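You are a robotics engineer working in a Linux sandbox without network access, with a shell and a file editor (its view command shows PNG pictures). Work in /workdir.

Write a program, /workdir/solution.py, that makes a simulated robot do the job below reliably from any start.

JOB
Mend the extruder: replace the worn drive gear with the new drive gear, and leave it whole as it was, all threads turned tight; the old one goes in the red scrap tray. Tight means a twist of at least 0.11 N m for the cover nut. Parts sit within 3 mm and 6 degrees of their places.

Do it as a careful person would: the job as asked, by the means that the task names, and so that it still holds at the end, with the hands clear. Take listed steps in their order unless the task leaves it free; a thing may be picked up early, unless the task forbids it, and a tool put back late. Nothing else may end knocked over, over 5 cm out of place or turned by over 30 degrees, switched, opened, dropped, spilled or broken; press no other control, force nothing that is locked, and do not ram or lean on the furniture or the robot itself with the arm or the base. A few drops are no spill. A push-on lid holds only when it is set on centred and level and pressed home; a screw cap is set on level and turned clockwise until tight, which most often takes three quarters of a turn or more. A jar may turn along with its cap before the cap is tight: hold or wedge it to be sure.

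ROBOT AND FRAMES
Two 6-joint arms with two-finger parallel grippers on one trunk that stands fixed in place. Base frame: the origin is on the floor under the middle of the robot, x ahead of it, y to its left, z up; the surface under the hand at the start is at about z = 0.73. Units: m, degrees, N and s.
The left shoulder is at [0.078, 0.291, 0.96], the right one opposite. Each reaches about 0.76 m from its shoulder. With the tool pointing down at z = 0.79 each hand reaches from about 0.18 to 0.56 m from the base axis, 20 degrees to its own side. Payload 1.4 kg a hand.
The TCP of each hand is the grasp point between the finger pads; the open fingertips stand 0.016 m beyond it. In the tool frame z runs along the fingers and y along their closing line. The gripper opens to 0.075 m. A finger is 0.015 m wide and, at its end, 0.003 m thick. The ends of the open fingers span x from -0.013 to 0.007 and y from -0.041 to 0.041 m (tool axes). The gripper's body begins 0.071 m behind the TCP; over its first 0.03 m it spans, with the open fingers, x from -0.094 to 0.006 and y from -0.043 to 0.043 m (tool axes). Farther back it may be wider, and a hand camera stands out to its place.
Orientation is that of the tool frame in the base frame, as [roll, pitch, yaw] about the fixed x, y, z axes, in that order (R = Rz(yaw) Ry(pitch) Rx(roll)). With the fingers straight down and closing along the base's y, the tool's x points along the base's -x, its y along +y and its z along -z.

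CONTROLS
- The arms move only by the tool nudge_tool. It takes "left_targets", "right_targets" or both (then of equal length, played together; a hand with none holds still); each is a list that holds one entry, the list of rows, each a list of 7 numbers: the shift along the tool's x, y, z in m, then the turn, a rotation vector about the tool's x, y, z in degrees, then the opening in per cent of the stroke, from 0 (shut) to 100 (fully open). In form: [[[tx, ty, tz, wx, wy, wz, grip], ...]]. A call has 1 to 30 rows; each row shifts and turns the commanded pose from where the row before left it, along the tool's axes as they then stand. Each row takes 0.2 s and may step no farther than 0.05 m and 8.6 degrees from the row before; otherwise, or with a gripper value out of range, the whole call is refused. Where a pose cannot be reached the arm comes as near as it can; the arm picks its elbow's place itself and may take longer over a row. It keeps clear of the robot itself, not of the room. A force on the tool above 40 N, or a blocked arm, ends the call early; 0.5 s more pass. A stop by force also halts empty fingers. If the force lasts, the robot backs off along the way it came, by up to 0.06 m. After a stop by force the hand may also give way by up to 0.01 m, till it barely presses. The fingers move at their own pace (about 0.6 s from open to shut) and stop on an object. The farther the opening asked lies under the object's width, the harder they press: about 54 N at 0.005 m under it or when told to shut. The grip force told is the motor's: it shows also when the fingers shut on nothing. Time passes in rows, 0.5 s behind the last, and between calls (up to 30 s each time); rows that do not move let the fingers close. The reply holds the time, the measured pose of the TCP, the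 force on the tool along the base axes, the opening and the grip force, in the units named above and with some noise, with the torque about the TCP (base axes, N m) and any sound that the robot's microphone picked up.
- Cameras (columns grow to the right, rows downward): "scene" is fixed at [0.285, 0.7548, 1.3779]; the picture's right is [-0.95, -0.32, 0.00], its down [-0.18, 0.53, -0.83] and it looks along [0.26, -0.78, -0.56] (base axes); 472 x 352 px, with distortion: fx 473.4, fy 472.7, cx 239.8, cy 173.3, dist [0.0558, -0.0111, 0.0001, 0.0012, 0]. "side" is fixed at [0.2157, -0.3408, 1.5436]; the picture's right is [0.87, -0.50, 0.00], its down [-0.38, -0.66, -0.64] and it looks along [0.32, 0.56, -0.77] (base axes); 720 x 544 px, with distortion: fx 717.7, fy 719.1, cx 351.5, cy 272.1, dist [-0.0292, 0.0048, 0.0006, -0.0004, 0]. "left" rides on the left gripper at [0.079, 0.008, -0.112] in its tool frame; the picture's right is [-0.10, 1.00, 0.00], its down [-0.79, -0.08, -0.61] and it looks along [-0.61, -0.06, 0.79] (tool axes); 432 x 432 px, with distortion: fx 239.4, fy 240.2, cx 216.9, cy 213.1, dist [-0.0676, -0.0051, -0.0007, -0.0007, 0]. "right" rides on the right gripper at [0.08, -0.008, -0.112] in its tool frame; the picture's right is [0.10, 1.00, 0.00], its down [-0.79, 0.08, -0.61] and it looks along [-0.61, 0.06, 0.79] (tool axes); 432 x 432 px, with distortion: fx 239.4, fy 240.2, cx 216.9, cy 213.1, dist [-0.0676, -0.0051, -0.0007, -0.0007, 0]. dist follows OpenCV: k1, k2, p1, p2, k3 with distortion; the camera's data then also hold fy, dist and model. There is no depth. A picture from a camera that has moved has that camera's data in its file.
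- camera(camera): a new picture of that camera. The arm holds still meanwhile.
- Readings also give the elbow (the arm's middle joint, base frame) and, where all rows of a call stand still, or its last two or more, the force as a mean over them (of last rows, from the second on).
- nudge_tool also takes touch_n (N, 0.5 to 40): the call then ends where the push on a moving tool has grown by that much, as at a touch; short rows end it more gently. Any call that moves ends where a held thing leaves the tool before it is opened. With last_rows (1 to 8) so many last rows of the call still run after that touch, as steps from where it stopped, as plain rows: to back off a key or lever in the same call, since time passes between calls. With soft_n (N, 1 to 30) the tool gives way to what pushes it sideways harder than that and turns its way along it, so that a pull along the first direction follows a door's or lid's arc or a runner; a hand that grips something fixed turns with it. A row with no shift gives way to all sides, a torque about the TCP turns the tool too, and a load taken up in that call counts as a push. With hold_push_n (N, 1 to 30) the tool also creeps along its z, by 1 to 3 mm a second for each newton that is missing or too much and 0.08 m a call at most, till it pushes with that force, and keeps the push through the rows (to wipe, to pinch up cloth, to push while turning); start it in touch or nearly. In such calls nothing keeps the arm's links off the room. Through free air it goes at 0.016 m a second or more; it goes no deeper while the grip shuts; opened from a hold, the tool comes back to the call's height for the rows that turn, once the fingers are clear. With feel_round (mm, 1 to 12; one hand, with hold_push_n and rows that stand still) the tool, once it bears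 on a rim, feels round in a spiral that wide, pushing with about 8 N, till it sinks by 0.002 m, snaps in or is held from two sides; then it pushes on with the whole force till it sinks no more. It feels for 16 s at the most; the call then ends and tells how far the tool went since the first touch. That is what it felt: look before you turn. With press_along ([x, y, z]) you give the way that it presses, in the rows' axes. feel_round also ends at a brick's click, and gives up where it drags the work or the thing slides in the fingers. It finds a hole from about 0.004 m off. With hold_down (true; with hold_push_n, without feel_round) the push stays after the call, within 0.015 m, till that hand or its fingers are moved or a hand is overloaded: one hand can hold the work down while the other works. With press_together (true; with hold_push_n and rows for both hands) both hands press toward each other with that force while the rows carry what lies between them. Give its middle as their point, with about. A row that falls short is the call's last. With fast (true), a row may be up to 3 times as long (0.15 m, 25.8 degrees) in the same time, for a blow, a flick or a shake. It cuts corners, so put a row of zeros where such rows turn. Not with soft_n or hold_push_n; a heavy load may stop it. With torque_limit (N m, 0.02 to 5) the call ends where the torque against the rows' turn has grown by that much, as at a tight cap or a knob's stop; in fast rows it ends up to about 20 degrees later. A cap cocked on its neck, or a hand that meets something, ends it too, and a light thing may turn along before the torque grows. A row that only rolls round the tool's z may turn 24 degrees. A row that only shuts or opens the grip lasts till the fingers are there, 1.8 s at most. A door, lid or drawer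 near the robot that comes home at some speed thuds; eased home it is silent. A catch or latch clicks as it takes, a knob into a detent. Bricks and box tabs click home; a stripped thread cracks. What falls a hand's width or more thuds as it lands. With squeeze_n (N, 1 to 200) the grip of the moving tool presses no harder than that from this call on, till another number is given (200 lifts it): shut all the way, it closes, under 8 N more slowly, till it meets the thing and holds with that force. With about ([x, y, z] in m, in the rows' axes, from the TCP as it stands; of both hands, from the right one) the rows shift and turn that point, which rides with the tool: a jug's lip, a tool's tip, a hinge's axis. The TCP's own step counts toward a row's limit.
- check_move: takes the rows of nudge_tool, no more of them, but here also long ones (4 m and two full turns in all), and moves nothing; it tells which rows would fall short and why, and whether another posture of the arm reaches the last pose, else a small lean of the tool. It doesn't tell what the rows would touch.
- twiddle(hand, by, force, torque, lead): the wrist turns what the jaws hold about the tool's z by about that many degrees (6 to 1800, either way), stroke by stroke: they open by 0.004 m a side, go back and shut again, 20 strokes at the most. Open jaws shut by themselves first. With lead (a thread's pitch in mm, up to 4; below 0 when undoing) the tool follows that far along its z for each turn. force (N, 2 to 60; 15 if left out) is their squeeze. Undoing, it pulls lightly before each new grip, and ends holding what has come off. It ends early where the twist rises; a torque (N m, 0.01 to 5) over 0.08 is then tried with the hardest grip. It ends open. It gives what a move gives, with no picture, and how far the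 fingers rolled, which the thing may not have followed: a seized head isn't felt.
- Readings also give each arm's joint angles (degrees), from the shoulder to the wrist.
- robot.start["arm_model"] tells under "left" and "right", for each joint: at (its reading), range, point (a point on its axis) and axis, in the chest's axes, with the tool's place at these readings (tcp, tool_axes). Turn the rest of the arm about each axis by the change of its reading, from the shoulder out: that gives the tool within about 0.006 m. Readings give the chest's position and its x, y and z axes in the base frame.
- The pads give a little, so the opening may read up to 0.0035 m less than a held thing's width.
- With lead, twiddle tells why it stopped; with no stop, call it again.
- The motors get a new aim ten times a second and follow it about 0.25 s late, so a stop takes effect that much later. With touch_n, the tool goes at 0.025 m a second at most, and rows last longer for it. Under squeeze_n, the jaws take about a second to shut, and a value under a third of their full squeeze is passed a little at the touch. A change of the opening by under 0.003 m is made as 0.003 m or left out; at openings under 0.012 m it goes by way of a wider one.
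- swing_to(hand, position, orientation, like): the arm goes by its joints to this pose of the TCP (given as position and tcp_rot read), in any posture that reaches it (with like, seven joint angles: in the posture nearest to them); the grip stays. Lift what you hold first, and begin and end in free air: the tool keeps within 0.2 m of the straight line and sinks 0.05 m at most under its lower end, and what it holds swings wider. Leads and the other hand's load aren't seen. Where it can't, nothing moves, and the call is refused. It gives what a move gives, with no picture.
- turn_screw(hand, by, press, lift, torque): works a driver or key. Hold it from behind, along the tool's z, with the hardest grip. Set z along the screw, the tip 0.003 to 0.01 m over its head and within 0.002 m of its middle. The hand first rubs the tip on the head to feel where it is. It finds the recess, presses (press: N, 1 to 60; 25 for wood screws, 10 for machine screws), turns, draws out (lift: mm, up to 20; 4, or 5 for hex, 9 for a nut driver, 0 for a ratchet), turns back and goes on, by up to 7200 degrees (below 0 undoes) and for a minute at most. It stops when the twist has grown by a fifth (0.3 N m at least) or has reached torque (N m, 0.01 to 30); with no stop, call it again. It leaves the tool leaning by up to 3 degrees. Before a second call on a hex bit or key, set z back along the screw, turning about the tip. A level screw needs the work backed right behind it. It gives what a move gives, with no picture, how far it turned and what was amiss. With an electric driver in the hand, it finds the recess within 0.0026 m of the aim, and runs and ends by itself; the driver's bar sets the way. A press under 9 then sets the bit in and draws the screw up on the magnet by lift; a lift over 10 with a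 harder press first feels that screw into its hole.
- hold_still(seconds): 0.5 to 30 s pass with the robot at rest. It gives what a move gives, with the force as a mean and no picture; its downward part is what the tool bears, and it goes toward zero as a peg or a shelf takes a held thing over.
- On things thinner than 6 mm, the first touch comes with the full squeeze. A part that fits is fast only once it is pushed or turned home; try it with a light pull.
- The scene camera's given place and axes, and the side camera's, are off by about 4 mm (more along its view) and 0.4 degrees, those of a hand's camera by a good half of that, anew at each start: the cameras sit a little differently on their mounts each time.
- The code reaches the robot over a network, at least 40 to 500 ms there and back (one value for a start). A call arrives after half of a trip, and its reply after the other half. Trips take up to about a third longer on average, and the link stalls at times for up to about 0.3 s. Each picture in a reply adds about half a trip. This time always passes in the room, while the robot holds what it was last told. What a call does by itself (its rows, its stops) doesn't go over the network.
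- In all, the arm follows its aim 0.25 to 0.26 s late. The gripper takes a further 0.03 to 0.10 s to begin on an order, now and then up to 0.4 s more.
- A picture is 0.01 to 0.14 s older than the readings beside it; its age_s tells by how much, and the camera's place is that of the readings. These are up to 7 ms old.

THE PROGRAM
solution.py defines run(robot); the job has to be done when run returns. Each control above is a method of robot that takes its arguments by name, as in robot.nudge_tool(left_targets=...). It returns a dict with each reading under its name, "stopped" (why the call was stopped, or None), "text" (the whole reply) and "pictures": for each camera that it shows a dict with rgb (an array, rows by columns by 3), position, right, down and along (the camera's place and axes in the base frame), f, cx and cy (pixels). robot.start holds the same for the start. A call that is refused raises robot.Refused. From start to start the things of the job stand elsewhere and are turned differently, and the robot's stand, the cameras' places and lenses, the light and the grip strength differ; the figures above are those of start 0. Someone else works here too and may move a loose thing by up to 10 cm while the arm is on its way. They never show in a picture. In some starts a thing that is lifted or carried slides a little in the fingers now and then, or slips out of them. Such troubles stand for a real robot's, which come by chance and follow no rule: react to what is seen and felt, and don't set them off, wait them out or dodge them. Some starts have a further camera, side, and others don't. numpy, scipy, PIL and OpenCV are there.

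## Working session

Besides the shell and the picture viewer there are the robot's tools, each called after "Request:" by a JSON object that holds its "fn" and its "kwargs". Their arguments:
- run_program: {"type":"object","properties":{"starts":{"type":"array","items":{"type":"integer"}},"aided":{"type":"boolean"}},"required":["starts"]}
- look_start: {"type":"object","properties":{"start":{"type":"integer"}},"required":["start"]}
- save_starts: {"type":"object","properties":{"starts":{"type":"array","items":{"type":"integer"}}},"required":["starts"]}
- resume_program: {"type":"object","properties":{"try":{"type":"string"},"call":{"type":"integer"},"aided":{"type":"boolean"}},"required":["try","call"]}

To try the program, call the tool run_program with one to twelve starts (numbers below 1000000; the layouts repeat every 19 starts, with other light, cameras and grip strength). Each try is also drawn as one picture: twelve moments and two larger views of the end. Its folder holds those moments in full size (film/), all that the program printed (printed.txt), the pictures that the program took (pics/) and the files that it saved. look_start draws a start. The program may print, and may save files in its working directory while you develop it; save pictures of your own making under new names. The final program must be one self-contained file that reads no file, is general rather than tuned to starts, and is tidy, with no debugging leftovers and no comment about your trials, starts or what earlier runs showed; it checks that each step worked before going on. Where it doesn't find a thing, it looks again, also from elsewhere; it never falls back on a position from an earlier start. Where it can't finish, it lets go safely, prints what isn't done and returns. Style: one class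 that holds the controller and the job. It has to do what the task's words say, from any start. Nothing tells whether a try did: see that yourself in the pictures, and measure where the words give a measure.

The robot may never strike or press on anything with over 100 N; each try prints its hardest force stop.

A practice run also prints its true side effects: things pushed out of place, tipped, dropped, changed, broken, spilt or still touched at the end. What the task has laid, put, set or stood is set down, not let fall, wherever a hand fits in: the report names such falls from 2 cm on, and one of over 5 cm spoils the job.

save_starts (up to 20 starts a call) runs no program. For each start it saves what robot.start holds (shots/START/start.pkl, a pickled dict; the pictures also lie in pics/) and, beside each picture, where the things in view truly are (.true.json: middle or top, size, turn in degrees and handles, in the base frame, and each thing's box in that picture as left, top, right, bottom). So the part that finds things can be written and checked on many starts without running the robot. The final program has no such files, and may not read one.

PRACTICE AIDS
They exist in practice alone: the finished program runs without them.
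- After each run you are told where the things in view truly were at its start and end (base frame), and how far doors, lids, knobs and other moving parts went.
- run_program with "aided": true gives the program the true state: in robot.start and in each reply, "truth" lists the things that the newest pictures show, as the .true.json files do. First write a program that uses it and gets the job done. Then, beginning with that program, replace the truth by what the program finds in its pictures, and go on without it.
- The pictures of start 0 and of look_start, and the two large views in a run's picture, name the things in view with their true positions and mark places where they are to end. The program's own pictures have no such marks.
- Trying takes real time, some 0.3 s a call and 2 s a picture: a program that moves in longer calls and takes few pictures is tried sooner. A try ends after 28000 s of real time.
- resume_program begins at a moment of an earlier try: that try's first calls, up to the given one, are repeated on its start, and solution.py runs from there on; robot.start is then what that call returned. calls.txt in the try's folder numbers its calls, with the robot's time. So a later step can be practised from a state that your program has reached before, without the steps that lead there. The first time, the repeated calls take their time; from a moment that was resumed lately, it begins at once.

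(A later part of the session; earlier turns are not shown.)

```bash
cd /workdir && sed -n 720,1080p mender.py
```

```text
    def standing(self, but=None):
        """All that is known to stand on the table: pairs of a pose and shapes."""
        things = [(self.extruder, BODY + self.path_shapes + [MOTOR])] + self.seated(self.extruder, self.parts)
        things += [(self.tray.pose, self.tray.walls)] if self.tray else []
        return things + [(part.pose, part.shapes[:1]) for part in self.parts if part.place == 'loose' and part is not but]

    def spot_tray(self, picture):
        """The tray as the picture shows it, or None."""
        floor = self.extruder[2, 3] + BOARD_Z
        patches = sorted((patch for patch in self.blobs(picture, 'red', floor + 11) if patch[1] > 200 and self.in_reach(patch[0])),
                         key=lambda patch: -patch[1])
        if not patches:
            return None
        pixels = np.vstack([pixels for middle, _, pixels in patches if np.linalg.norm(middle - patches[0][0]) < 90])
        hull = cv2.convexHull(pixels.astype(np.float32))
        rim, foot = (self.on_plane(picture, hull, floor + z)[:, :2].astype(np.float32) for z in (22, 0))
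        area, outline = cv2.intersectConvexConvex(cv2.convexHull(rim), cv2.convexHull(foot))
        if not 4500 < area < 11000:
            return None
        middle, (length, width), yaw = cv2.minAreaRect(outline)
        walls = [wall for k in (-1, 1) for wall in (box((k * (length / 2 - 3), 0, 11), (6, width, 22)),
                                                   box((0, k * (width / 2 - 3), 11), (length, 6, 22)))]
        tray = SimpleNamespace(pose=shift(*middle, floor) @ spin(yaw), half=np.array([length, width]) / 2, walls=walls)
        rim = np.array([(*(tray.half + 5) * side, 22) for side in product(np.linspace(-1, 1, 5), repeat=2)])
        tray.whole = bool(picture['hand']) and self.shows(picture, carry(tray.pose, rim)).all()
        return tray

    def find_tray(self, pictures=()):
        """Updates the tray's place, from a view of the whole of it if one can be had. Returns the picture."""
        for _ in range(3):
            views = self.overviews(self.tray.pose[:3, 3], 90) if self.tray else chain(pictures, self.overviews(self.extruder[:3, 3], 250))
            tray, picture = next(((tray, picture) for picture in views for tray in [self.spot_tray(picture)] if tray), (None, None))
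            if tray is None:
                raise RuntimeError('the scrap tray is not to be found')
            self.tray = tray
            if tray.whole:
                break
        return picture

    def sees_scrap(self, picture):
        """Whether something dark, as large as a gear, lies amid the tray's red."""
        grid = np.array([(x, y, 14) for x in np.arange(-60, 61, 1.5) for y in np.arange(-60, 61, 1.5)])
        points = carry(inv(picture['eye']) @ self.tray.pose, grid)
        pixels = self.project(picture, points).astype(np.float32)
        dark = (~self.colour_mask(picture, 'red') & (picture['rgb'].max(2) < 150)).astype(np.float32)
        seen = cv2.remap(dark, pixels[None, :, 0], pixels[None, :, 1], cv2.INTER_NEAREST)[0] > 0
        inside = (np.abs(grid[:, :2]) < self.tray.half - 7).all(1) & ~self.hidden(picture['hand'], points, 2)
        return (seen & inside).sum() * 1.5 ** 2 > 70

    def spot_coloured(self, picture, part):
        """Points where patches of the part's colour lie about, the likeliest first."""
        size, places = np.prod(2 * part.shapes[0][2][1:]) * (1.5 if part is not self.cover else 4), []
        for middle, area, pixels in self.blobs(picture, part.colour, self.extruder[2, 3] + BOARD_Z + 5):
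            if 0.15 * size < area < 2.5 * size and self.in_reach(middle):
                top = self.on_plane(picture, pixels.mean(0), self.under(self.extruder[:3, 3])[2] + 7)[0]
                behind = self.hidden([(inv(picture['eye']) @ self.extruder, [BULK])], carry(inv(picture['eye']), middle)[None], 4)[0]
                place = top if self.over_extruder(top) else self.on_plane(picture, pixels.mean(0), self.floor_at(middle) + 7)[0]
                places.append((abs(np.log(area / size)) + 2 * behind, self.under(place)))
        return [point for _, point in sorted(places, key=lambda place: place[0])]

    def spot_steel(self, picture, part):
        """The same for a part that has no colour of its own: its outline is tried all over the table."""
        others = [pose[:3, 3] for pose, shapes in self.standing(part) if len(shapes) == 1]
        matches, places = [], []
        for point in (self.under(np.array([x, y, 0.0])) for x in range(165, 650, 30) for y in range(-285, 550, 30)):
            seen = carry(inv(picture['eye']), point)
            if self.in_reach(point) and seen[2] < picture['f'] * 1.8 and (np.abs(seen[:2]) < 0.85 * seen[2]).all():
                matches.append(self.match(picture, part, shift(*point), int(18 * picture['f'] / seen[2]), 1))
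        for pose, quality in sorted(matches, key=lambda match: -match[1]):
            if quality > 0.45 and all(np.hypot(*(pose[:3, 3] - other)[:2]) > 16 for other in others + places):
                places.append(self.under(pose[:3, 3]))
        return places

    def match(self, picture, part, guess, reach, lift):
        """Fits a thing that lies free, up to reach pixels from a guess; lift is how well its height is known."""
        eye, middle = picture['eye'], part.shapes[0][1]
        near = [(inv(eye) @ pose, shapes) for pose, shapes in self.standing(part) if np.hypot(*(pose - guess)[:2, 3]) < 160]
        things = picture['hand'] + picture['load'] + near
        pose = self.slide_to_match(picture, inv(eye) @ guess, part.shapes, things, reach)
        place = self.on_plane(picture, self.project(picture, carry(pose, middle)), carry(guess, middle)[2])[0]
        guess = frame(place=place - carry(guess, middle)) @ guess
        axes, tilt = np.abs(guess[:3, :3].T), 4 if part is self.cover else 0.3
        freedom = np.r_[axes @ (10, 10, lift), (axes @ (tilt, tilt, 20))[:2], 20]
        pose, quality = self.fit_part(picture, inv(eye) @ guess, part, things, freedom)
        points, ways = self.visible_edges(pose, part.shapes, [], 2)
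        shown = self.edges_in_picture(picture, pose, points, ways)[2] & ~self.hidden(things, carry(pose, points))
        quality *= min(1, shown.mean() / 0.6) * self.colour_match(picture, part, pose, things)
        pose = eye @ pose
        return (pose if part.shapes[0][0] == 'box' else pose @ spin(-yaw_of(inv(guess) @ pose))), quality

    def pixels_of(self, picture, points):
        """Rows and columns of those points, in the camera's frame, that lie in the picture."""
        pixels = self.project(picture, points).round().astype(int)
        return tuple(pixels[((pixels >= 0) & (pixels < picture['rgb'].shape[1::-1])).all(1)].T[::-1])

    def colour_match(self, picture, part, pose, things):
        """How well a part shows its colour, from 0 to 1. Steel mirrors what is round it, so there it counts little."""
        middle, half = part.shapes[0][1:]
        points = carry(pose, middle + half * list(product(np.linspace(-0.6, 0.6, 4), repeat=3)))
        seen = self.colour_mask(picture, part.colour)[self.pixels_of(picture, points[~self.hidden(things, points)])]
        share = min(1, 4 * seen.sum() / max(len(seen), 12))
        return 0.8 + 0.2 * share if 'steel' in part.colour else share

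    @staticmethod
    def turned_over(part):
        return part.pose @ up(2 * part.shapes[0][1][2]) @ spin(180, 1)

    def upside_down(self, picture, part):
        """Whether a nut or the wheel is seen to lie the other way round than its pose says. Only its underside has a bore."""
        eye = carry(inv(part.pose), picture['eye'][:3, 3]) - part.shapes[0][1]
        if part not in self.knobs or abs(eye[2]) < 0.3 * np.linalg.norm(eye):
            return False
        pose = inv(picture['eye']) @ (self.turned_over(part) if eye[2] > 0 else part.pose)
        circle = np.array([spin(angle)[0, :3] for angle in range(0, 360, 15)])
        centre, ring = (picture['rgb'][self.pixels_of(picture, carry(pose, radius * circle))][:, 2] for radius in (0.8, 5.5))
        return len(centre) == len(ring) > 0 and (eye[2] > 0) == (centre.min() < 0.45 * np.median(ring))

    def measure_loose(self, picture, part, guesses, reach, lift, least=0.42):
        """Updates the pose of a part that lies free, from the best of the guesses. False where none fits."""
        pose, part.quality = max((self.match(picture, part, guess, reach, lift) for guess in guesses), key=lambda match: match[1])
        taken = any(np.linalg.norm((pose - other)[:3, 3]) < 9 for other, shapes in self.standing(part) if len(shapes) == 1)
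        found = part.quality > least and not taken and sum(np.linalg.norm(pose[:2, 3] - place) < 8 for place in part.mirages) < 2
        if found:
            part.pose = pose
        return found

    def inspect(self, part, point):
        """Looks closely for a part near a point, and at how it lies. False where it isn't there."""
        views = (self.plan_grasp(point + (0, 0, part.hold + height), part.width + 18, part, room=8) for height in (28, 60, 100))
        view = next((view for view in views if view is not None), None)
        if view is None:
            return False
        self.travel(view, part.width + 18, False)
        picture, (_, middle, half) = self.snap(), part.shapes[0]
        if part is self.cover:
            stances = [spin(yaw_of(part.pose) + yaw) for yaw in range(-90, 90, 10)]
        else:
            lying = [up(half[0]) @ spin(yaw) @ spin(90, 1) @ up(-middle[2]) for yaw in range(0, 360 if part in self.nuts else 180, 15)]
            stances = [np.eye(4)] + lying + [up(middle[2] + half[2]) @ spin(180, 1)] * (part in self.nuts)
        guesses = [shift(*point) @ stance for stance in stances]
        seat = self.extruder @ part.seat
        if self.over_extruder(point, 10):
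            guesses += [seat @ up(rise) for rise in np.linspace(0, part.entry, 4)]
            guesses += [seat @ up(part.entry) @ spin(tilt, axis) for tilt in (-12, 12) for axis in (0, 1)]
        if not self.measure_loose(picture, part, guesses, 26, 3, 0.55):
            return False
        if self.upside_down(picture, part):
            part.pose = self.turned_over(part)
        off = inv(seat) @ part.pose
        highest = part.entry + 2 if part in self.knobs else 4
        on_pin = np.hypot(*off[:2, 3]) < 3.5 and -4 < off[2, 3] < highest and tilt_of(off) < 8
        part.place, part.grounded = 'seat' if on_pin else 'loose', False
        if part is self.wheel:
            part.rise = np.clip(off[2, 3], 0, part.entry)
        elif part in self.nuts and not on_pin:
            part.rise = THREAD_LENGTH
        return True

    def find(self, part):
        """Looks for a lost part where it was last, and then all round."""
        last = None if part.pose is None else self.under(carry(part.pose, part.shapes[0][1]))
        if last is not None and self.inspect(part, last):
            return
        if part is self.worn and self.sees_scrap(self.find_tray()):
            part.place = 'tray'
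            return
        tried = []
        for picture in self.overviews(*((self.extruder[:3, 3] - (80, 0, 0), 220) if last is None else (last, 130))):
            points = (self.spot_steel if 'steel' in part.colour else self.spot_coloured)(picture, part)
            for point in [p for p in points if sum(np.linalg.norm(p - old) < 12 for old in tried) < 2][:3]:
                tried.append(point)
                if self.inspect(part, point):
                    return
        raise RuntimeError(f'the {part.name} is not to be found')

    # ------------------------------------------------------------------ planning

    def clearance(self, pose, width, but=None):
        """How near the hand and its line of sight come to the things on the table, 15 mm at most."""
        faces = [corners[[k, k + 2, k + 4, k + 6]] for corners in self.finger_corners(width) for k in (0, 1)]
        fingers = np.vstack([np.linspace(np.linspace(a, b, 5), np.linspace(c, d, 5), 7).reshape(-1, 3) for a, b, c, d in faces])
        cube = np.array([(x, y, z) for x in np.linspace(-1, 1, 5) for y in np.linspace(-1, 1, 5) for z in (-1, 0, 0.76)])
        housings = carry(pose, np.vstack([middle + cube * half for _, middle, half in (PALM, CAMERA)]))
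        points = np.vstack([carry(pose, fingers), carry(pose, np.linspace(self.mount[:3, 3], np.zeros(3), 12)), housings])
        least = min(15, housings[:, 2].min() - self.floor_at(pose[:3, 3]))
        for place, shapes in self.standing(but):
            local = carry(inv(place), points)
            least = min(least, *((np.abs(local - middle) - half).max(1).min() for _, middle, half in shapes))
        return least

    def plan_grasp(self, point, width, but=None, yaws=None, leans=None, room=1):
        """The tool's pose at a grasp point: in reach, clear of the rest, and leaning as little as may be. Or None."""
        natural = self.heading(point[:2] - self.arm.points[0, :2])
        yaws = natural + np.arange(-90, 91, 15) if yaws is None else yaws
        leans, options = leans or range(self.lean, self.lean + 19, 6), []
        for lean in leans:
            for yaw in yaws:
                pose = shift(*point) @ hand(yaw, lean)
                clear = self.clearance(pose, width, but)
                if clear > room:
                    options.append((abs(lean - leans[0]) + abs((yaw - natural + 180) % 360 - 180) / 15 - 1.5 * clear, pose))
        options.sort(key=lambda option: option[0])
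        return next((pose for spare in (30, 16) for _, pose in options
                     if self.reaches(pose, spare) and self.reaches(up(60) @ pose, 10)), None)

    def stroke_range(self, nut):
        """The span of the hand's yaw at a nut: wide, but with the elbow well bent, where the arm is most exact."""
        point = up(nut.hold + 20) @ frame(place=(self.extruder @ nut.seat)[:3, 3])
        low = high = 5 * round(self.heading(point[:2, 3] - self.arm.points[0, :2]) / 5)
        while high - low < 165:
            spare = 26 if high - low < 80 else 37
            wider = tuple(yaw + k * self.reaches(point @ hand(yaw + k, self.lean), spare) for yaw, k in ((low, -5), (high, 5)))
            if wider == (low, high):
                break
            low, high = wider
        if high - low < 50:
            raise RuntimeError(f'the {nut.name} is out of reach')
        return int(low), int(high)

    def seat_yaw(self, part):
        """The hand's yaw for work at a part's seat, in the extruder's frame."""
        if part in self.nuts:
            return np.mean(self.stroke_range(part)) - yaw_of(self.extruder)
        for yaw in part.yaws:
            if all(self.reaches(self.extruder @ part.seat @ up(part.hold + z) @ hand(yaw, self.lean), 14) for z in (0, 50)):
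                return yaw
        raise RuntimeError(f'the seat of the {part.name} is out of reach')

    def choose_spot(self, picture, part, leans):
        """Picks a clear, even spot to set a part down on. The steel nuts show best on a coloured ground."""
        image = cv2.medianBlur(picture['rgb'], 7).astype(np.float32)
        disc = np.array([(x, y, 0) for x in np.arange(-1, 1.01, 0.125) for y in np.arange(-1, 1.01, 0.125) if x * x + y * y <= 1])
        radius = {other.name: np.hypot(*other.shapes[0][2][:2]) + (6 if other is self.cover else 14) for other in self.parts}
        taken = [(self.extruder[:3, 3], 62), (self.tray.pose[:3, 3], 64)]
        for other in self.parts:
            if other is not part and (other.pose is not None or other.spot is not None):
                taken.append((other.spot if other.pose is None else other.pose[:3, 3], radius[other.name]))
        radius, options = radius[part.name], []
        for x in range(-220, 41, 15):
            for y in range(-120, 261, 15):
                point = self.under(self.extruder[:3, 3] + (x, y, 0))
                room = min(np.hypot(*(point - other)[:2]) - size - radius for other, size in taken)
                edges = np.array([(1, 0, 0), (-1, 0, 0), (0, 1, 0), (0, -1, 0)]) * (radius + 10)
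                if room < 0 or any(self.floor_at(point + edge) != point[2] for edge in edges):
                    continue
                pixels = self.project(picture, carry(inv(picture['eye']), point + disc * radius)).astype(np.float32)
                seen = self.shows(picture, point + disc * radius)
                if seen.mean() > 0.9:
                    colours = cv2.remap(image, pixels[None, :, 0], pixels[None, :, 1], cv2.INTER_LINEAR)[0][seen]
                    usual = np.median(colours, 0)
                    uneven = np.abs(colours - usual).max() / usual.max()
                    grey = max(0, 0.3 - np.ptp(usual) / usual.max()) * (part in self.nuts)
                    options.append((np.hypot(x, y) + 600 * max(0, uneven - 0.25) + 500 * grey - min(room, 15), point))
        for _, point in sorted(options, key=lambda option: option[0]):
            if self.plan_grasp(point + (0, 0, part.hold), part.width + 16, part, leans=leans, room=8) is not None:
                part.spot = point
                return
        raise RuntimeError(f'no free place for the {part.name}')

    def view_of_table(self):
        return next(self.overviews(self.extruder[:3, 3] + (-110, 70, 0), 130))

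    # ------------------------------------------------------------------ handling loose parts

    def close_on(self, part, pose):
        """Shuts the fingers on a part that stands at pose."""
        opening = self.opening
        self.send([part.width - 7])
        if not self.grips(part):
            self.send([opening])
            part.mirages += [] if part.place == 'seat' else [pose[:2, 3]]
            self.lose(part, pose)
        part.held = inv(self.tool()) @ pose
        part.held[1, 3] = 0

    def let_go(self, place, opening=14):
        """Opens the fingers where they are, and rises clear."""
        part, self.holding, pose = self.holding, None, self.tool()
        part.place, part.pose, part.grounded = place, level(pose @ part.held), True
        self.send([self.order(pose), part.width + opening] + [self.order(up(z) @ pose) for z in (4, 9, 15, 22, 30)])

    def set_down(self, pose):
        """Lowers the held part from over the tool's pose till the ground bears it, and the tool follows no more."""
        self.glide(up(-1) @ pose, 3)
        for depth in (5, 9, 13, 17, 21):
            before = self.tool()[2, 3]
            self.glide(up(-depth) @ pose, 4)
            if before - self.tool()[2, 3] < 2 and self.tool()[2, 3] - pose[2, 3] + depth > 2.5:
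                return
        raise LookupError(f'no ground under the {self.holding.name}')

    def park(self, part):
        """Sets the held part down on its spot."""
        if part.spot is None or self.plan_grasp(part.spot + (0, 0, part.hold), part.width + 16, leans=[self.lean]) is None:
            self.choose_spot(self.view_of_table(), part, [self.lean])
        grasp = self.plan_grasp(part.spot + (0, 0, part.hold), part.width + 16, leans=[self.lean])
        for travelled in (False, True):
            pose = shift(*part.spot) @ spin(yaw_of(grasp) - yaw_of(inv(part.held))) @ inv(part.held)
            if not travelled:
                self.travel(up(12) @ pose)
                self.snap()
        self.set_down(pose)
        self.let_go('loose')

    def pick_up(self, part, point, yaws, leans=None):
        """Grasps a loose part at a point, following it in the pictures. The first yaw keeps it the right way round."""
        choices = [yaws] if yaws is None or part in (self.gear, self.worn) else [yaws[:1], yaws]
        plans = (self.plan_grasp(point, part.width + extra, part, choice, leans, room)
                 for extra, room in ((18, 1), (8, -6)) for choice in choices)
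        grasp = next((plan for plan in plans if plan is not None), None)
        if grasp is None:
            raise RuntimeError(f'the {part.name} is out of reach')
        if part is self.cover:
            grasp = part.pose @ inv(level(part.pose)) @ grasp
        opening = part.width + (18 if self.clearance(grasp, part.width + 18, part) > 1 else 8)
        approach, lift = inv(part.pose) @ grasp, 0.1 if part.grounded else 3
        self.travel(up(28) @ grasp, opening)
        for attempt in range(5):
            picture = self.snap()
            seen = self.measure_loose(picture, part, [part.pose], 8 if attempt else 24, lift)
            if seen and self.upside_down(picture, part):
                part.pose = self.turned_over(part)
                raise LookupError(f'the {part.name} lies the other way round')
            if not (seen or attempt or part.doubted):
                part.doubted = True  # once it is found anew, the fingers decide
                self.lose(part, part.pose)
            error = gap(self.tool(), part.pose @ approach)
            if np.hypot(*error[:2]) < 1.8 and abs(error[2]) < 1.5:
                break
            self.settle(part.pose @ approach)
        part.doubted = False
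        self.close_on(part, part.pose)
        if self.measure_loose(self.snap(), part, [part.pose], 6, lift):
            part.held = inv(self.tool()) @ part.pose
        part.place, part.trust, self.holding = 'hand', 1, part

    def tip_over(self, part):
        """Gives a round part a quarter turn: picks it up leaning far back, and sets it down leaning forward."""
        forward, (_, middle, half) = (-35, -30, -25), part.shapes[0]

        def lowest(pose):
            return carry(pose, middle)[2] - half[0] * np.hypot(*pose[:2, 2]) - half[2] * abs(pose[2, 2])

        self.choose_spot(self.view_of_table(), part, forward)
        point = np.r_[carry(part.pose, middle)[:2], lowest(part.pose) + 18]
        yaws = None if tilt_of(part.pose) > 135 else self.heading(part.pose[:2, 2]) + np.array([180, 0])
        self.pick_up(part, point, yaws, (40, 35, 30))
        pose = self.plan_grasp(part.spot + (0, 0, part.hold), part.width + 16, leans=forward)
        pose = up(part.spot[2] - lowest(pose @ part.held)) @ pose
        self.travel(up(12) @ pose)
        self.set_down(pose)
        self.let_go('lost')
        self.find(part)

    def fetch(self, part):
        """Picks a loose part up, the right way up."""
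        for _ in range(5):
            if tilt_of(part.pose) < 35:
                yaws = yaw_of(part.pose) + self.seat_yaw(part) + np.array([0, 180]) if part is self.cover else None
                return self.pick_up(part, part.pose[:3, 3] + (0, 0, part.hold), yaws)
```

```bash
cd /workdir && sed -n 1080,1430p mender.py
```

```text
                return self.pick_up(part, part.pose[:3, 3] + (0, 0, part.hold), yaws)
            self.tip_over(part)
        raise RuntimeError(f'the {part.name} does not stay upright')

    # ------------------------------------------------------------------ handling at the extruder

    def on_pin(self, part):
        return self.extruder @ part.seat @ up(part.rise)

    def at_seat(self, part, rise, yaw):
        """The tool's pose that holds the part so high over its seat; a round part is turned to give the hand that yaw."""
        tool = inv(part.held)
        extra = yaw - yaw_of(tool)
        return self.extruder @ part.seat @ up(rise) @ spin(180 * round(extra / 180) if part is self.cover else extra) @ tool

    def reach_seat(self, part):
        """Brings the open fingers round a part that sits on the extruder."""
        grasp = self.on_pin(part) @ up(part.hold) @ hand(self.seat_yaw(part), self.lean)
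        self.travel(up(24) @ grasp, part.width + 13)
        self.look()
        self.align(lambda: grasp, 1.5)

    def take_hold(self, part):
        """Shuts the fingers on a part that sits on the extruder, and learns how it lies in them."""
        self.close_on(part, self.on_pin(part))
        rest, picture = self.rest, self.sight(0.3)[0]
        known = inv(self.tool()) @ self.on_pin(part)
        self.rest, part.held, part.trust = rest, known, 0
        part.place, self.holding = 'hand', part
        self.follow_load(picture, part)
        if not part.sized:
            ray = carry(inv(self.mount) @ known, part.shapes[0][1])
            seen = carry(inv(self.mount) @ part.held, part.shapes[0][1])
            self.rescale(part, 0.7 * (np.linalg.norm(ray) - np.linalg.norm(seen)))
            part.sized = True

    def from_seat(self, part):
        return (inv(self.extruder @ part.seat) @ self.tool() @ part.held)[:3, 3]

    def rise_of(self, part):
        """Looks where the held part is, from its seat. The extruder may give way to it, so that corrects no aim."""
        rest = self.rest
        self.sight(1)
        place, self.rest = self.from_seat(part), rest
        return place

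    def pull(self, part, height):
        """Draws the held part up lightly. Where it holds fast, and the extruder comes along, it goes back: False."""
        start, before = self.tool(), self.rise_of(part)[2]
        self.glide(up(height) @ start)
        if self.rise_of(part)[2] - before > 0.4 * height:
            return True
        self.glide(start)
        return False

    def stroke(self, nut, start, end, squeeze=5.5, **options):
        """Goes back to one yaw with open fingers and turns a nut to the other. Ends with the fingers shut on it."""
        axis = frame(place=self.on_pin(nut)[:3, 3]) @ up(nut.hold - 1)

        def arc(a, b):
            return [self.order(axis @ hand(yaw, self.lean)) for yaw in np.linspace(a, b, int(np.ceil(abs(b - a) / 22)) + 1)[1:]]

        self.holding, nut.place = None, 'seat'
        back = [nut.width + 10] + arc(yaw_of(self.tool()), start) + [self.order(axis @ hand(start, self.lean))] * 2
        if options:  # a limit counts from the load at the start of its call
            self.send(back)
            back = []
        done = self.send(back + [nut.width - squeeze] + arc(start, end), **options)
        if not self.grips(nut):
            self.lose(nut, self.on_pin(nut))
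        turned = (end if done else yaw_of(self.tool())) - start
        nut.rise = np.clip(nut.rise + turned / THREAD_TURN * THREAD_LENGTH, 0, THREAD_LENGTH)
        return done

    def unscrew(self, nut):
        """Turns a nut till it lifts off. A free nut that is let go may catch again, so one stroke spans the thread's end."""
        low, high = self.stroke_range(nut)
        last = min(high - low, 130)
        for _ in range(2 * THREAD_TURN // (high - low)):
            before_last = (1 - nut.rise / THREAD_LENGTH) * THREAD_TURN - 0.6 * last
            if before_last < 12:
                break
            self.stroke(nut, low, min(high, low + before_last), 5.5 if nut.rise else 12)
        start = (low + high - last) / 2
        for attempt in range(THREAD_TURN // last):
            if self.stroke(nut, start, start + last, 12, **({'torque_limit': 0.2} if attempt else {})):
                self.take_hold(nut)
                if self.pull(nut, 9):
                    return
            elif attempt:  # it has caught again, and only comes free after a turn inward
                self.stroke(nut, start + 50, start)
        raise RuntimeError(f'the {nut.name} does not come off')

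    def lift_off(self, part):
        """Takes a part off its pin and holds it clear of the extruder."""
        self.reach_seat(part)
        self.take_hold(part)
        if part in self.nuts:
            return self.unscrew(part)
        if part is self.wheel and not any(self.pull(part, height) for height in (16, 20, 24)):
            raise RuntimeError('the feed wheel does not come off')
        self.glide(self.at_seat(part, part.entry + 7, self.seat_yaw(part)), 2.5)

    def offer(self, part, yaw, attempt):
        """Lowers the held part on its pin; from the second attempt on it also feels round for it."""
        depth = THREAD_LENGTH if part in self.nuts else part.entry - 6

        def hover():
            return self.at_seat(part, part.entry + 6, yaw)

        if attempt == 0 or np.linalg.norm(gap(hover(), self.tool()) * [1, 1, 1, 0, 0, 50]) > 15:
            self.travel(up(16) @ hover())
            self.look()
        self.align(hover, 1.2)
        if attempt:
            touch = self.at_seat(part, part.entry - 2, yaw)
            self.glide(touch, 2)
            angles = np.arange(30) * 0.8 + attempt
            radii = np.sin(np.linspace(0, np.pi, 30)) * min(2 + 0.75 * attempt, 5.5)
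            self.send([self.order(shift(r * np.cos(a), r * np.sin(a), 0) @ touch, 0.6, 0.7 * (-1) ** k)
                       for k, (a, r) in enumerate(zip(angles, radii))])
        self.glide(self.at_seat(part, depth, yaw), 1.5, 1.0)

    def learn_from_miss(self, part, place):
        """The held part has stood on top of its pin: that tells its height, and so its distance from the camera."""
        ray = carry(self.tool() @ part.held, part.shapes[0][1]) - (self.tool() @ self.mount)[:3, 3]
        self.rescale(part, 0.6 * np.clip(part.entry - place[2], -2, 2) * np.linalg.norm(ray) / ray[2])

    def slide_home(self, part, yaw):
        """Takes a gear or the cover down its pin. False where it doesn't get to its seat."""
        self.glide(self.at_seat(part, 0, yaw), 2, 1.5)
        if min(self.rise_of(part)[2], self.from_seat(part)[2]) > 3:  # the cover hides much, so the arm's word counts too
            self.glide(self.at_seat(part, part.entry + 6, yaw), 3)
            return False
        return True

    def press_home(self, part):
        """Pushes the wheel straight down its shaft. False where it isn't fast afterwards."""
        for pushes in (np.r_[np.linspace(2, 28, 14), 28, 28], np.linspace(28, 0, 6)):
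            pose = self.tool()
            self.send([self.order(pose, push) for push in pushes])
        self.glide(self.tool())
        return self.rise_of(part)[2] < 2.5 and not self.pull(part, 5)

    def catch_thread(self, nut):
        """Turns the held nut a little way on. False where a light pull then takes it off."""
        low, start = self.stroke_range(nut)[0], self.tool()
        axis, angle = frame(place=(start @ nut.held)[:3, 3]), min(yaw_of(start) - low, 70)
        self.send([self.order(axis @ spin(-yaw) @ inv(axis) @ start, 1.5, 0.3 * (-1) ** k) for k, yaw in enumerate(np.linspace(0, angle, 11))])
        if self.pull(nut, 7):
            return False
        nut.rise = THREAD_LENGTH * (1 - angle / THREAD_TURN)
        return True

    def tighten(self, nut, low):
        """Turns on in small steps with the hardest grip. True once the twist reads tight twice running."""
        axis = frame(place=(self.extruder @ nut.seat)[:3, 3])
        self.send([0])
        pose, readings = self.tool(), []
        for yaw in np.arange(6, yaw_of(pose) - low, 6):
            self.send([self.order(axis @ spin(-yaw) @ inv(axis) @ pose)] * 3)
            readings.append(self.last['left_moment'][2])
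            if len(readings) > 1 and min(readings[-2:]) > TIGHT - 0.04 and readings[-1] > TIGHT:
                return True
        return False

    def screw_down(self, nut):
        """Turns a nut that has caught its thread till it is tight. One that binds early sits askew, and comes off again."""
        self.reach_seat(nut)
        low, high = self.stroke_range(nut)
        for _ in range(int(1.6 * THREAD_TURN / (high - low)) + 3):
            if nut.rise > 0.3 * THREAD_LENGTH:
                self.stroke(nut, high, low)
                if self.last['left_moment'][2] > 0.22:
                    self.unscrew(nut)
                    raise LookupError(f'the {nut.name} sat askew')
            elif not self.stroke(nut, high, low, 12, torque_limit=0.18) and self.tighten(nut, low):
                nut.held, self.holding = inv(self.tool()) @ self.on_pin(nut), nut
                return self.let_go('seat', 10)
        nut.rise = THREAD_LENGTH
        self.send([nut.width + 10])
        self.lose(nut, self.on_pin(nut))

    # ------------------------------------------------------------------ the job

    def calibrate(self, guess):
        """Learns the extruder's pose and the arm's offsets from several views. False where the guess was wrong."""
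        self.extruder, views = guess, []
        natural = self.heading(guess[:2, 3] - self.arm.points[0, :2])

        def misses(x):
            extruder = frame(place=x[6:9]) @ guess @ spin(np.degrees(x[9]))
            errors = [gap(self.fk(joints + x[:6]) @ shift(*x[10:]), extruder @ tool) / np.repeat([0.7, 0.014], 3) for joints, tool in views]
            return np.r_[np.ravel(errors), x / np.r_[[0.04] * 6, 20, 20, 4, 0.1, 3, 3, 3]]

        for back, height, yaw, lean in ((30, 110, 0, 10), (0, 65, 0, 20), (15, 60, 75, 20), (15, 60, -75, 20), (60, 60, -20, 26)):
            self.travel(frame(place=self.extruder[:3, 3]) @ spin(natural) @ shift(-back, 0, height) @ hand(yaw, lean), 75)
            picture = self.snap()
            if not views:
                self.extruder = guess = (self.spot_extruder(picture) or [guess])[0]
            pose, quality = self.measure_extruder(picture, 24, (15, 15, 15, 3, 3, 5))
            if quality > 0.5:
                views.append((picture['joints'], inv(pose) @ inv(self.mount)))
                x = least_squares(misses, np.zeros(13), x_scale=[0.01] * 6 + [1, 1, 1, 0.01, 1, 1, 1]).x
                self.offsets, self.fingers = x[:6], shift(*x[10:])
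                self.extruder = frame(place=x[6:9]) @ guess @ spin(np.degrees(x[9]))
            elif not views and not back:
                return False
        return len(views) > 2

    def survey(self, _):
        """Finds the extruder and the tray, and picks spots for the parts."""
        self.park_right_arm()
        first = [self.snap_fixed(name, self.robot.start['pictures'][name]) for name in self.fixed_cameras]
        pictures = chain(first, self.overviews(self.read()[:3, 3] + (180, 0, 0), 200))
        if not any(self.calibrate(guess) for picture in pictures for guess in self.spot_extruder(picture)[:1]):
            raise RuntimeError('the extruder is not to be found')
        while self.lean < 32 and not any(self.reaches(self.extruder @ up(68) @ hand(yaw, self.lean), 38) for yaw in self.cover.yaws):
            self.lean += 2  # leaning back brings the wrist nearer
        self.find_tray(first)
        view = self.view_of_table()
        self.gear.pose = next((shift(*point) for picture in (view, *first) for point in self.spot_coloured(picture, self.gear)
                               if not self.over_extruder(point, 15)), None)
        for part in (self.cover, *self.nuts, self.wheel):
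            self.choose_spot(view, part, [self.lean])

    def take(self, part):
        """Gets a part into the fingers, wherever it is."""
        if part.place == 'seat':
            self.lift_off(part)
        elif part.place != 'hand':
            self.fetch(part)

    def take_off(self, part):
        if part.place != 'loose' or self.over_extruder(part.pose[:3, 3], 10):
            self.take(part)
            self.park(part)

    def learn_filament_path(self):
        """Sees on which side of the shaft the filament runs, now that the cover is off."""
        self.travel(self.extruder @ up(50) @ hand(self.seat_yaw(self.worn) / 2, self.lean), 75, False)
        picture, fits = self.snap(), []
        for half_turn in (np.eye(4), spin(180)):
            self.path_shapes = [(kind, carry(half_turn, middle), half) for kind, middle, half in FILAMENT_PATH]
            fits.append((self.measure_extruder(picture, 14, (3, 3, 3, 1, 1, 2))[1], self.path_shapes))
        self.path_shapes = max(fits, key=lambda fit: fit[0])[1]

    def plan_drop(self, part):
        """The tool's pose for setting the held part down in the tray, on the tray's near side."""
        slack = np.maximum(self.tray.half - 33, 0)
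        near = np.clip(carry(inv(self.tray.pose), self.arm.points[0])[:2], -slack, slack)
        point = carry(self.tray.pose, (*near, 4 + part.hold))
        pose = self.plan_grasp(point, part.width + 8, leans=range(self.lean, 48, 5), room=0)
        if pose is None:
            raise RuntimeError('the tray is out of reach')
        return up(point[2] - part.hold - (pose @ part.held)[2, 3]) @ pose

    def scrap(self, part):
        if not self.path_shapes:
            self.learn_filament_path()
        if part.place == 'tray' or part.place == 'loose' and self.over_tray(part.pose[:3, 3]):
            part.place = 'tray'
            return
        self.take(part)
        for _ in range(3):
            self.find_tray()
            pose = self.plan_drop(part)
            self.travel(up(30) @ pose)
            tray = self.spot_tray(self.snap())
            if tray and np.linalg.norm(gap(tray.pose, self.tray.pose)[:3]) < 20:
                break
        self.settle(up(10) @ pose)
        self.set_down(pose)
        self.let_go('tray', 8)
        if not self.sees_scrap(self.find_tray()):
            self.lose(part, part.pose)

    def drive_home(self, part, yaw):
        """Makes the held part fast, once it is lowered on its pin. False where it is not on."""
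        place = self.rise_of(part)
        if part in self.nuts:
            if self.catch_thread(part):
                return True
        elif place[2] < part.entry - 2.5:
            return self.press_home(part) if part is self.wheel else self.slide_home(part, yaw)
        self.learn_from_miss(part, place)
        return False

    def set_on(self, part):
        """Sets a part on its pin. After many misses it is set down, to be grasped afresh."""
        yaw, on_pin = self.seat_yaw(part) + 25 * (part in self.nuts), part.place == 'seat'
        if on_pin:
            self.reach_seat(part)
            self.take_hold(part)
        elif part.place != 'hand':
            self.fetch(part)
        for attempt in range(7):
            if attempt or not on_pin:
                self.offer(part, yaw, attempt)
            if self.drive_home(part, yaw):
                return self.let_go('seat', 10)
        self.park(part)
        self.lose(part, part.pose)

    def put_on(self, part):
        if part.place != 'seat' or part is self.wheel or part.rise == THREAD_LENGTH:
            self.set_on(part)
        if part in self.nuts:
            self.screw_down(part)
        part.rise = 0

    def do(self, step, part):
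        """Does a step, and takes it up again from where things lie when its part gets away."""
        for _ in range(10):
            try:
                if part and part.place == 'lost':
                    self.find(part)
                return getattr(self, step)(part)
            except LookupError as trouble:
                print(f'Trying again: {trouble}.')
        raise RuntimeError('too many attempts')

    def withdraw(self):
        """Sets down or lets go what is held, and takes the hand clear."""
        if self.holding and self.over_extruder(self.tool()[:3, 3]) and self.rise_of(self.holding)[2] < self.holding.entry - 2:
            self.let_go('seat', 10)
        elif self.holding:
            self.park(self.holding)
        self.send([self.opening + 10])
        self.travel(frame(self.tool()[:3, :3], (*self.tool()[:2, 3], TABLE_IN_BASE + 200)), None, False)

    def run(self):
        troubles = RuntimeError, LookupError, self.robot.Refused
        try:
            while self.steps:
                self.do(*self.steps[0])
                self.steps.pop(0)
            print('The extruder is mended.')
        except troubles as trouble:
            left = (step.replace('_', ' ') + (f' the {part.name}' if part else '') for step, part in self.steps)
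            print(f'Stopped: {trouble}. Not done:', ', '.join(left))
        try:
            self.withdraw()
        except troubles as trouble:
            print(f'The hand is not clear: {trouble}.')


def run(robot):
    ExtruderRepair(robot).run()
```

```bash
cd /workdir && cat build.py && cat m3.py && cat x4.py && cat x5.py && cat ed.py && cat v1.py && cat tr.sh && cat F.sed && ls runs | tail -30
```

```text
"build.py [resume checkpoint] [main file]: solution.py = mender + harness"
import sys
m=open('/workdir/mender.py').read();h=open('/workdir/harness.py').read()
m=m[:m.index('\ndef run(robot):')]
h=h.replace('import mender\n','').replace('from mender import *\n','')
ck=repr(sys.argv[1]) if len(sys.argv)>1 and sys.argv[1]!='-' else 'None'
main=open(sys.argv[2]).read() if len(sys.argv)>2 else 'main=None\n'
open('/workdir/solution.py','w').write(m+'\n'+h+'\n'+main+f'\ndef run(robot):\n    go(robot,{ck},main)\n')
def main(j):
    X=type(j);rng=np.random.default_rng(int(j.robot.start['pictures']['left']['rgb'].sum()))
    todo=set(rng.choice(np.arange(1,11),3,replace=False));print('The drops are planned at',sorted(todo));real=X.travel
    def travel(self,pose,opening=None,exactly=True):
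        k=11-len(self.steps)
        if self.holding and k in todo and np.hypot(*gap(pose,self.tool())[:2])>30:
            todo.discard(k);part=self.holding;commands=self.route(pose,opening);n=rng.integers(4,max(5,len(commands)-4))
            print('The drop of',part.name,'at call',self.robot.n,'row',n,'of',len(commands))
            self.send(commands[:n]+[part.width+12,part.width-7])
        return real(self,pose,opening,exactly)
    X.travel=travel
    X.run(j)
"pull test: z measure vs across-the-view measure"
from lg import *
from multiprocessing import Pool
import re
def one(run):
    L=open(f'runs/{run}/trace.txt').read().split('\n');P={p['n']:p for p in pics(run)};out=[]
    for i,l in enumerate(L):
        m=re.match(r'\s*(\d+).*pull\((.*),(\d+)\)$',l)
        if not m: continue
        S=[k for k in L[i+1:i+24] if 'sight(' in k][:2];res=next((k for k in L[i+1:i+28] if 'pull(' in k),'')
        if len(S)<2 or '->' not in res: continue
        try:
            pl=[np.array(re.search(r'part<(\S+) (\S+) (\S+) ',k).groups(),float) for k in S]
            tr=[np.array([x.split() for x in re.findall(r'(?:TRUE|body) \[([^\]]*)\]',k)],float) for k in S]
            true=(tr[1][0]-tr[1][1]-tr[0][0]+tr[0][1])[2];tilt=S[1].split()[-1]
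        except Exception as e: continue
        p=P[int(S[1].split()[0])];e=max((f for f in p['fits'] if f[0]=='extruder'),key=lambda f:f[1][1]);ray=pl[1]+(0,0,7)-inv(e[1][0])[:3,3];ray/=np.linalg.norm(ray)
        u=np.array([0,0,1.])-ray*ray[2];d=pl[1]-pl[0]
        j=ck(run,int(m[1])+1);j.rest=np.zeros(6);a,b=(carry(j.tool(P[int(k.split()[0])]['joints']),(6,0,14)) for k in S);mv=(b-a)@j.extruder[:3,:3]
        out.append((run,int(m[1]),m[2][-5:],int(m[3]),true,tilt,d[2],d@u/u[2],'True' in res,d,mv,ray))
    return out
if __name__=='__main__':
    runs=[f.split('/')[1] for f in sorted(glob.glob('runs/03[1-9]_*/trace.txt'))]
    with Pool(2) as P: R=sum(P.map(one,runs,1),[])
    pickle.dump(R,open('x4.pkl','wb'))
import glob,re,numpy as np
np.set_printoptions(precision=1,suppress=True,linewidth=200)
H={'new gear':8,'cover':4,'feed wheel':6.5,'cover nut':7};rows={}
for f in sorted(glob.glob('runs/03[1-9]_*/trace.txt')):
    L=open(f).read().split('\n')
    for i,l in enumerate(L):
        m=re.search(r'(drive_home|press_home)\((new gear|cover nut|cover|feed wheel)[^)]*\)$',l)
        if not m: continue
        s=next((k for k in range(i+1,min(i+12,len(L))) if 'sight(' in L[k]),None)
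        if s is None: continue
        g=next((k for k in range(s,i-4,-1) if 'glide(' in L[k]),None)
        t=re.findall(r'(?:TRUE|body) \[([^\]]*)\]',L[s])
        if g is None or len(t)<2: continue
        z=lambda k:float(re.search(r'part<(\S+) (\S+) (\S+) ',L[k])[3]);hz=lambda k:np.array(re.search(r'held\[([^\]]*)\]',L[k])[1].split(),float)
        dh=hz(s)-hz(g);felt=z(g)-dh[2]*.93-dh[0]*.36
        rows.setdefault((m[1],m[2]),[]).append((float(t[0].split()[2])-float(t[1].split()[2])-20.3-H[m[2]],felt,z(s)))
for k,v in rows.items():
    v=np.array(v);v=v[np.abs(v[:,0]-v[:,2])<15];print(k,len(v))
    for n,e in(('felt',v[:,1]-v[:,0]),('seen',v[:,2]-v[:,0]),('mean',v[:,1:].mean(1)-v[:,0])): print('   ',n,np.percentile(e,[0,5,50,95,100]))
    if k[1]=='feed wheel': print('   ',' '.join('%.0f/%.1f'%(a,(b+c)/2) for a,b,c in v))
class Ed:
    def __init__(s,f='/workdir/mender.py'): s.f=f;s.s=open(f).read()
    def rep(s,a,b,n=1):
        assert s.s.count(a)==n,(a,s.s.count(a));s.s=s.s.replace(a,b)
    def between(s,a,b,new):
        assert s.s.count(a)==1,(a,s.s.count(a));i=s.s.index(a);k=s.s.index(b,i+1);s.s=s.s[:i]+new+s.s[k:]
    def save(s): compile(s.s,s.f,'exec');open(s.f,'w').write(s.s)
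import sys
from lg import *
run=sys.argv[1];ns=list(map(int,sys.argv[2].split(',')));half=tuple(map(int,sys.argv[3].split(','))) if len(sys.argv)>3 else (110,100)
j=ck(run,ns[0]);P={p['n']:p for p in pics(run)}
ims=[overlay(j,P[n],half=half,z=(600 if len(ns)<=4 else 420)/half[0]/2,**({"c":tuple(map(int,sys.argv[4].split(",")))} if len(sys.argv)>4 else {})) for n in ns]
c=2 if len(ns)<=4 else 3
W=max(i.width for i in ims);H=max(i.height for i in ims);m=Image.new('RGB',(W*c,H*((len(ims)+c-1)//c)))
for k,(n,i) in enumerate(zip(ns,ims)):
    m.paste(i,(k%c*W,k//c*H));ImageDraw.Draw(m).text((k%c*W+4,k//c*H+4),str(n),fill='yellow')
m.save('pics/v.png')
#!/bin/bash
# tr.sh run from to
awk -v a=${2:-0} -v b=${3:-99999} '{n=($1=="!")?$2:($1=="MARK")?$NF:$1; if(n+0>=a&&n+0<=b)print}' /workdir/runs/$1/trace.txt | grep -v 'measure_extruder(pic,12.*,0\.[5-9].) *$' | awk '{if($3~/^travel/&&p~/settle/){print}else{if(p!="")print p; if($3~/^settle/){p=$0;next}else print}; p=""}' | cut -c1-${W:-215} | sed 's/  */ /g'
s/rest\[[^]]*\]//; s/F\[[^]]*\]//; s/ Mz[-0-9.]*//; s/body \[.*//
035_start33
035_start34
035_start36
035_start37
036_start38
036_start39
036_start40
036_start41
036_start42
036_start43
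036_start44
036_start45
036_start46
036_start47
036_start48
036_start49
037_start44
038_start44
039_start50
039_start51
039_start52
039_start53
039_start54
039_start55
039_start56
039_start57
039_start58
039_start59
039_start60
039_start61
```

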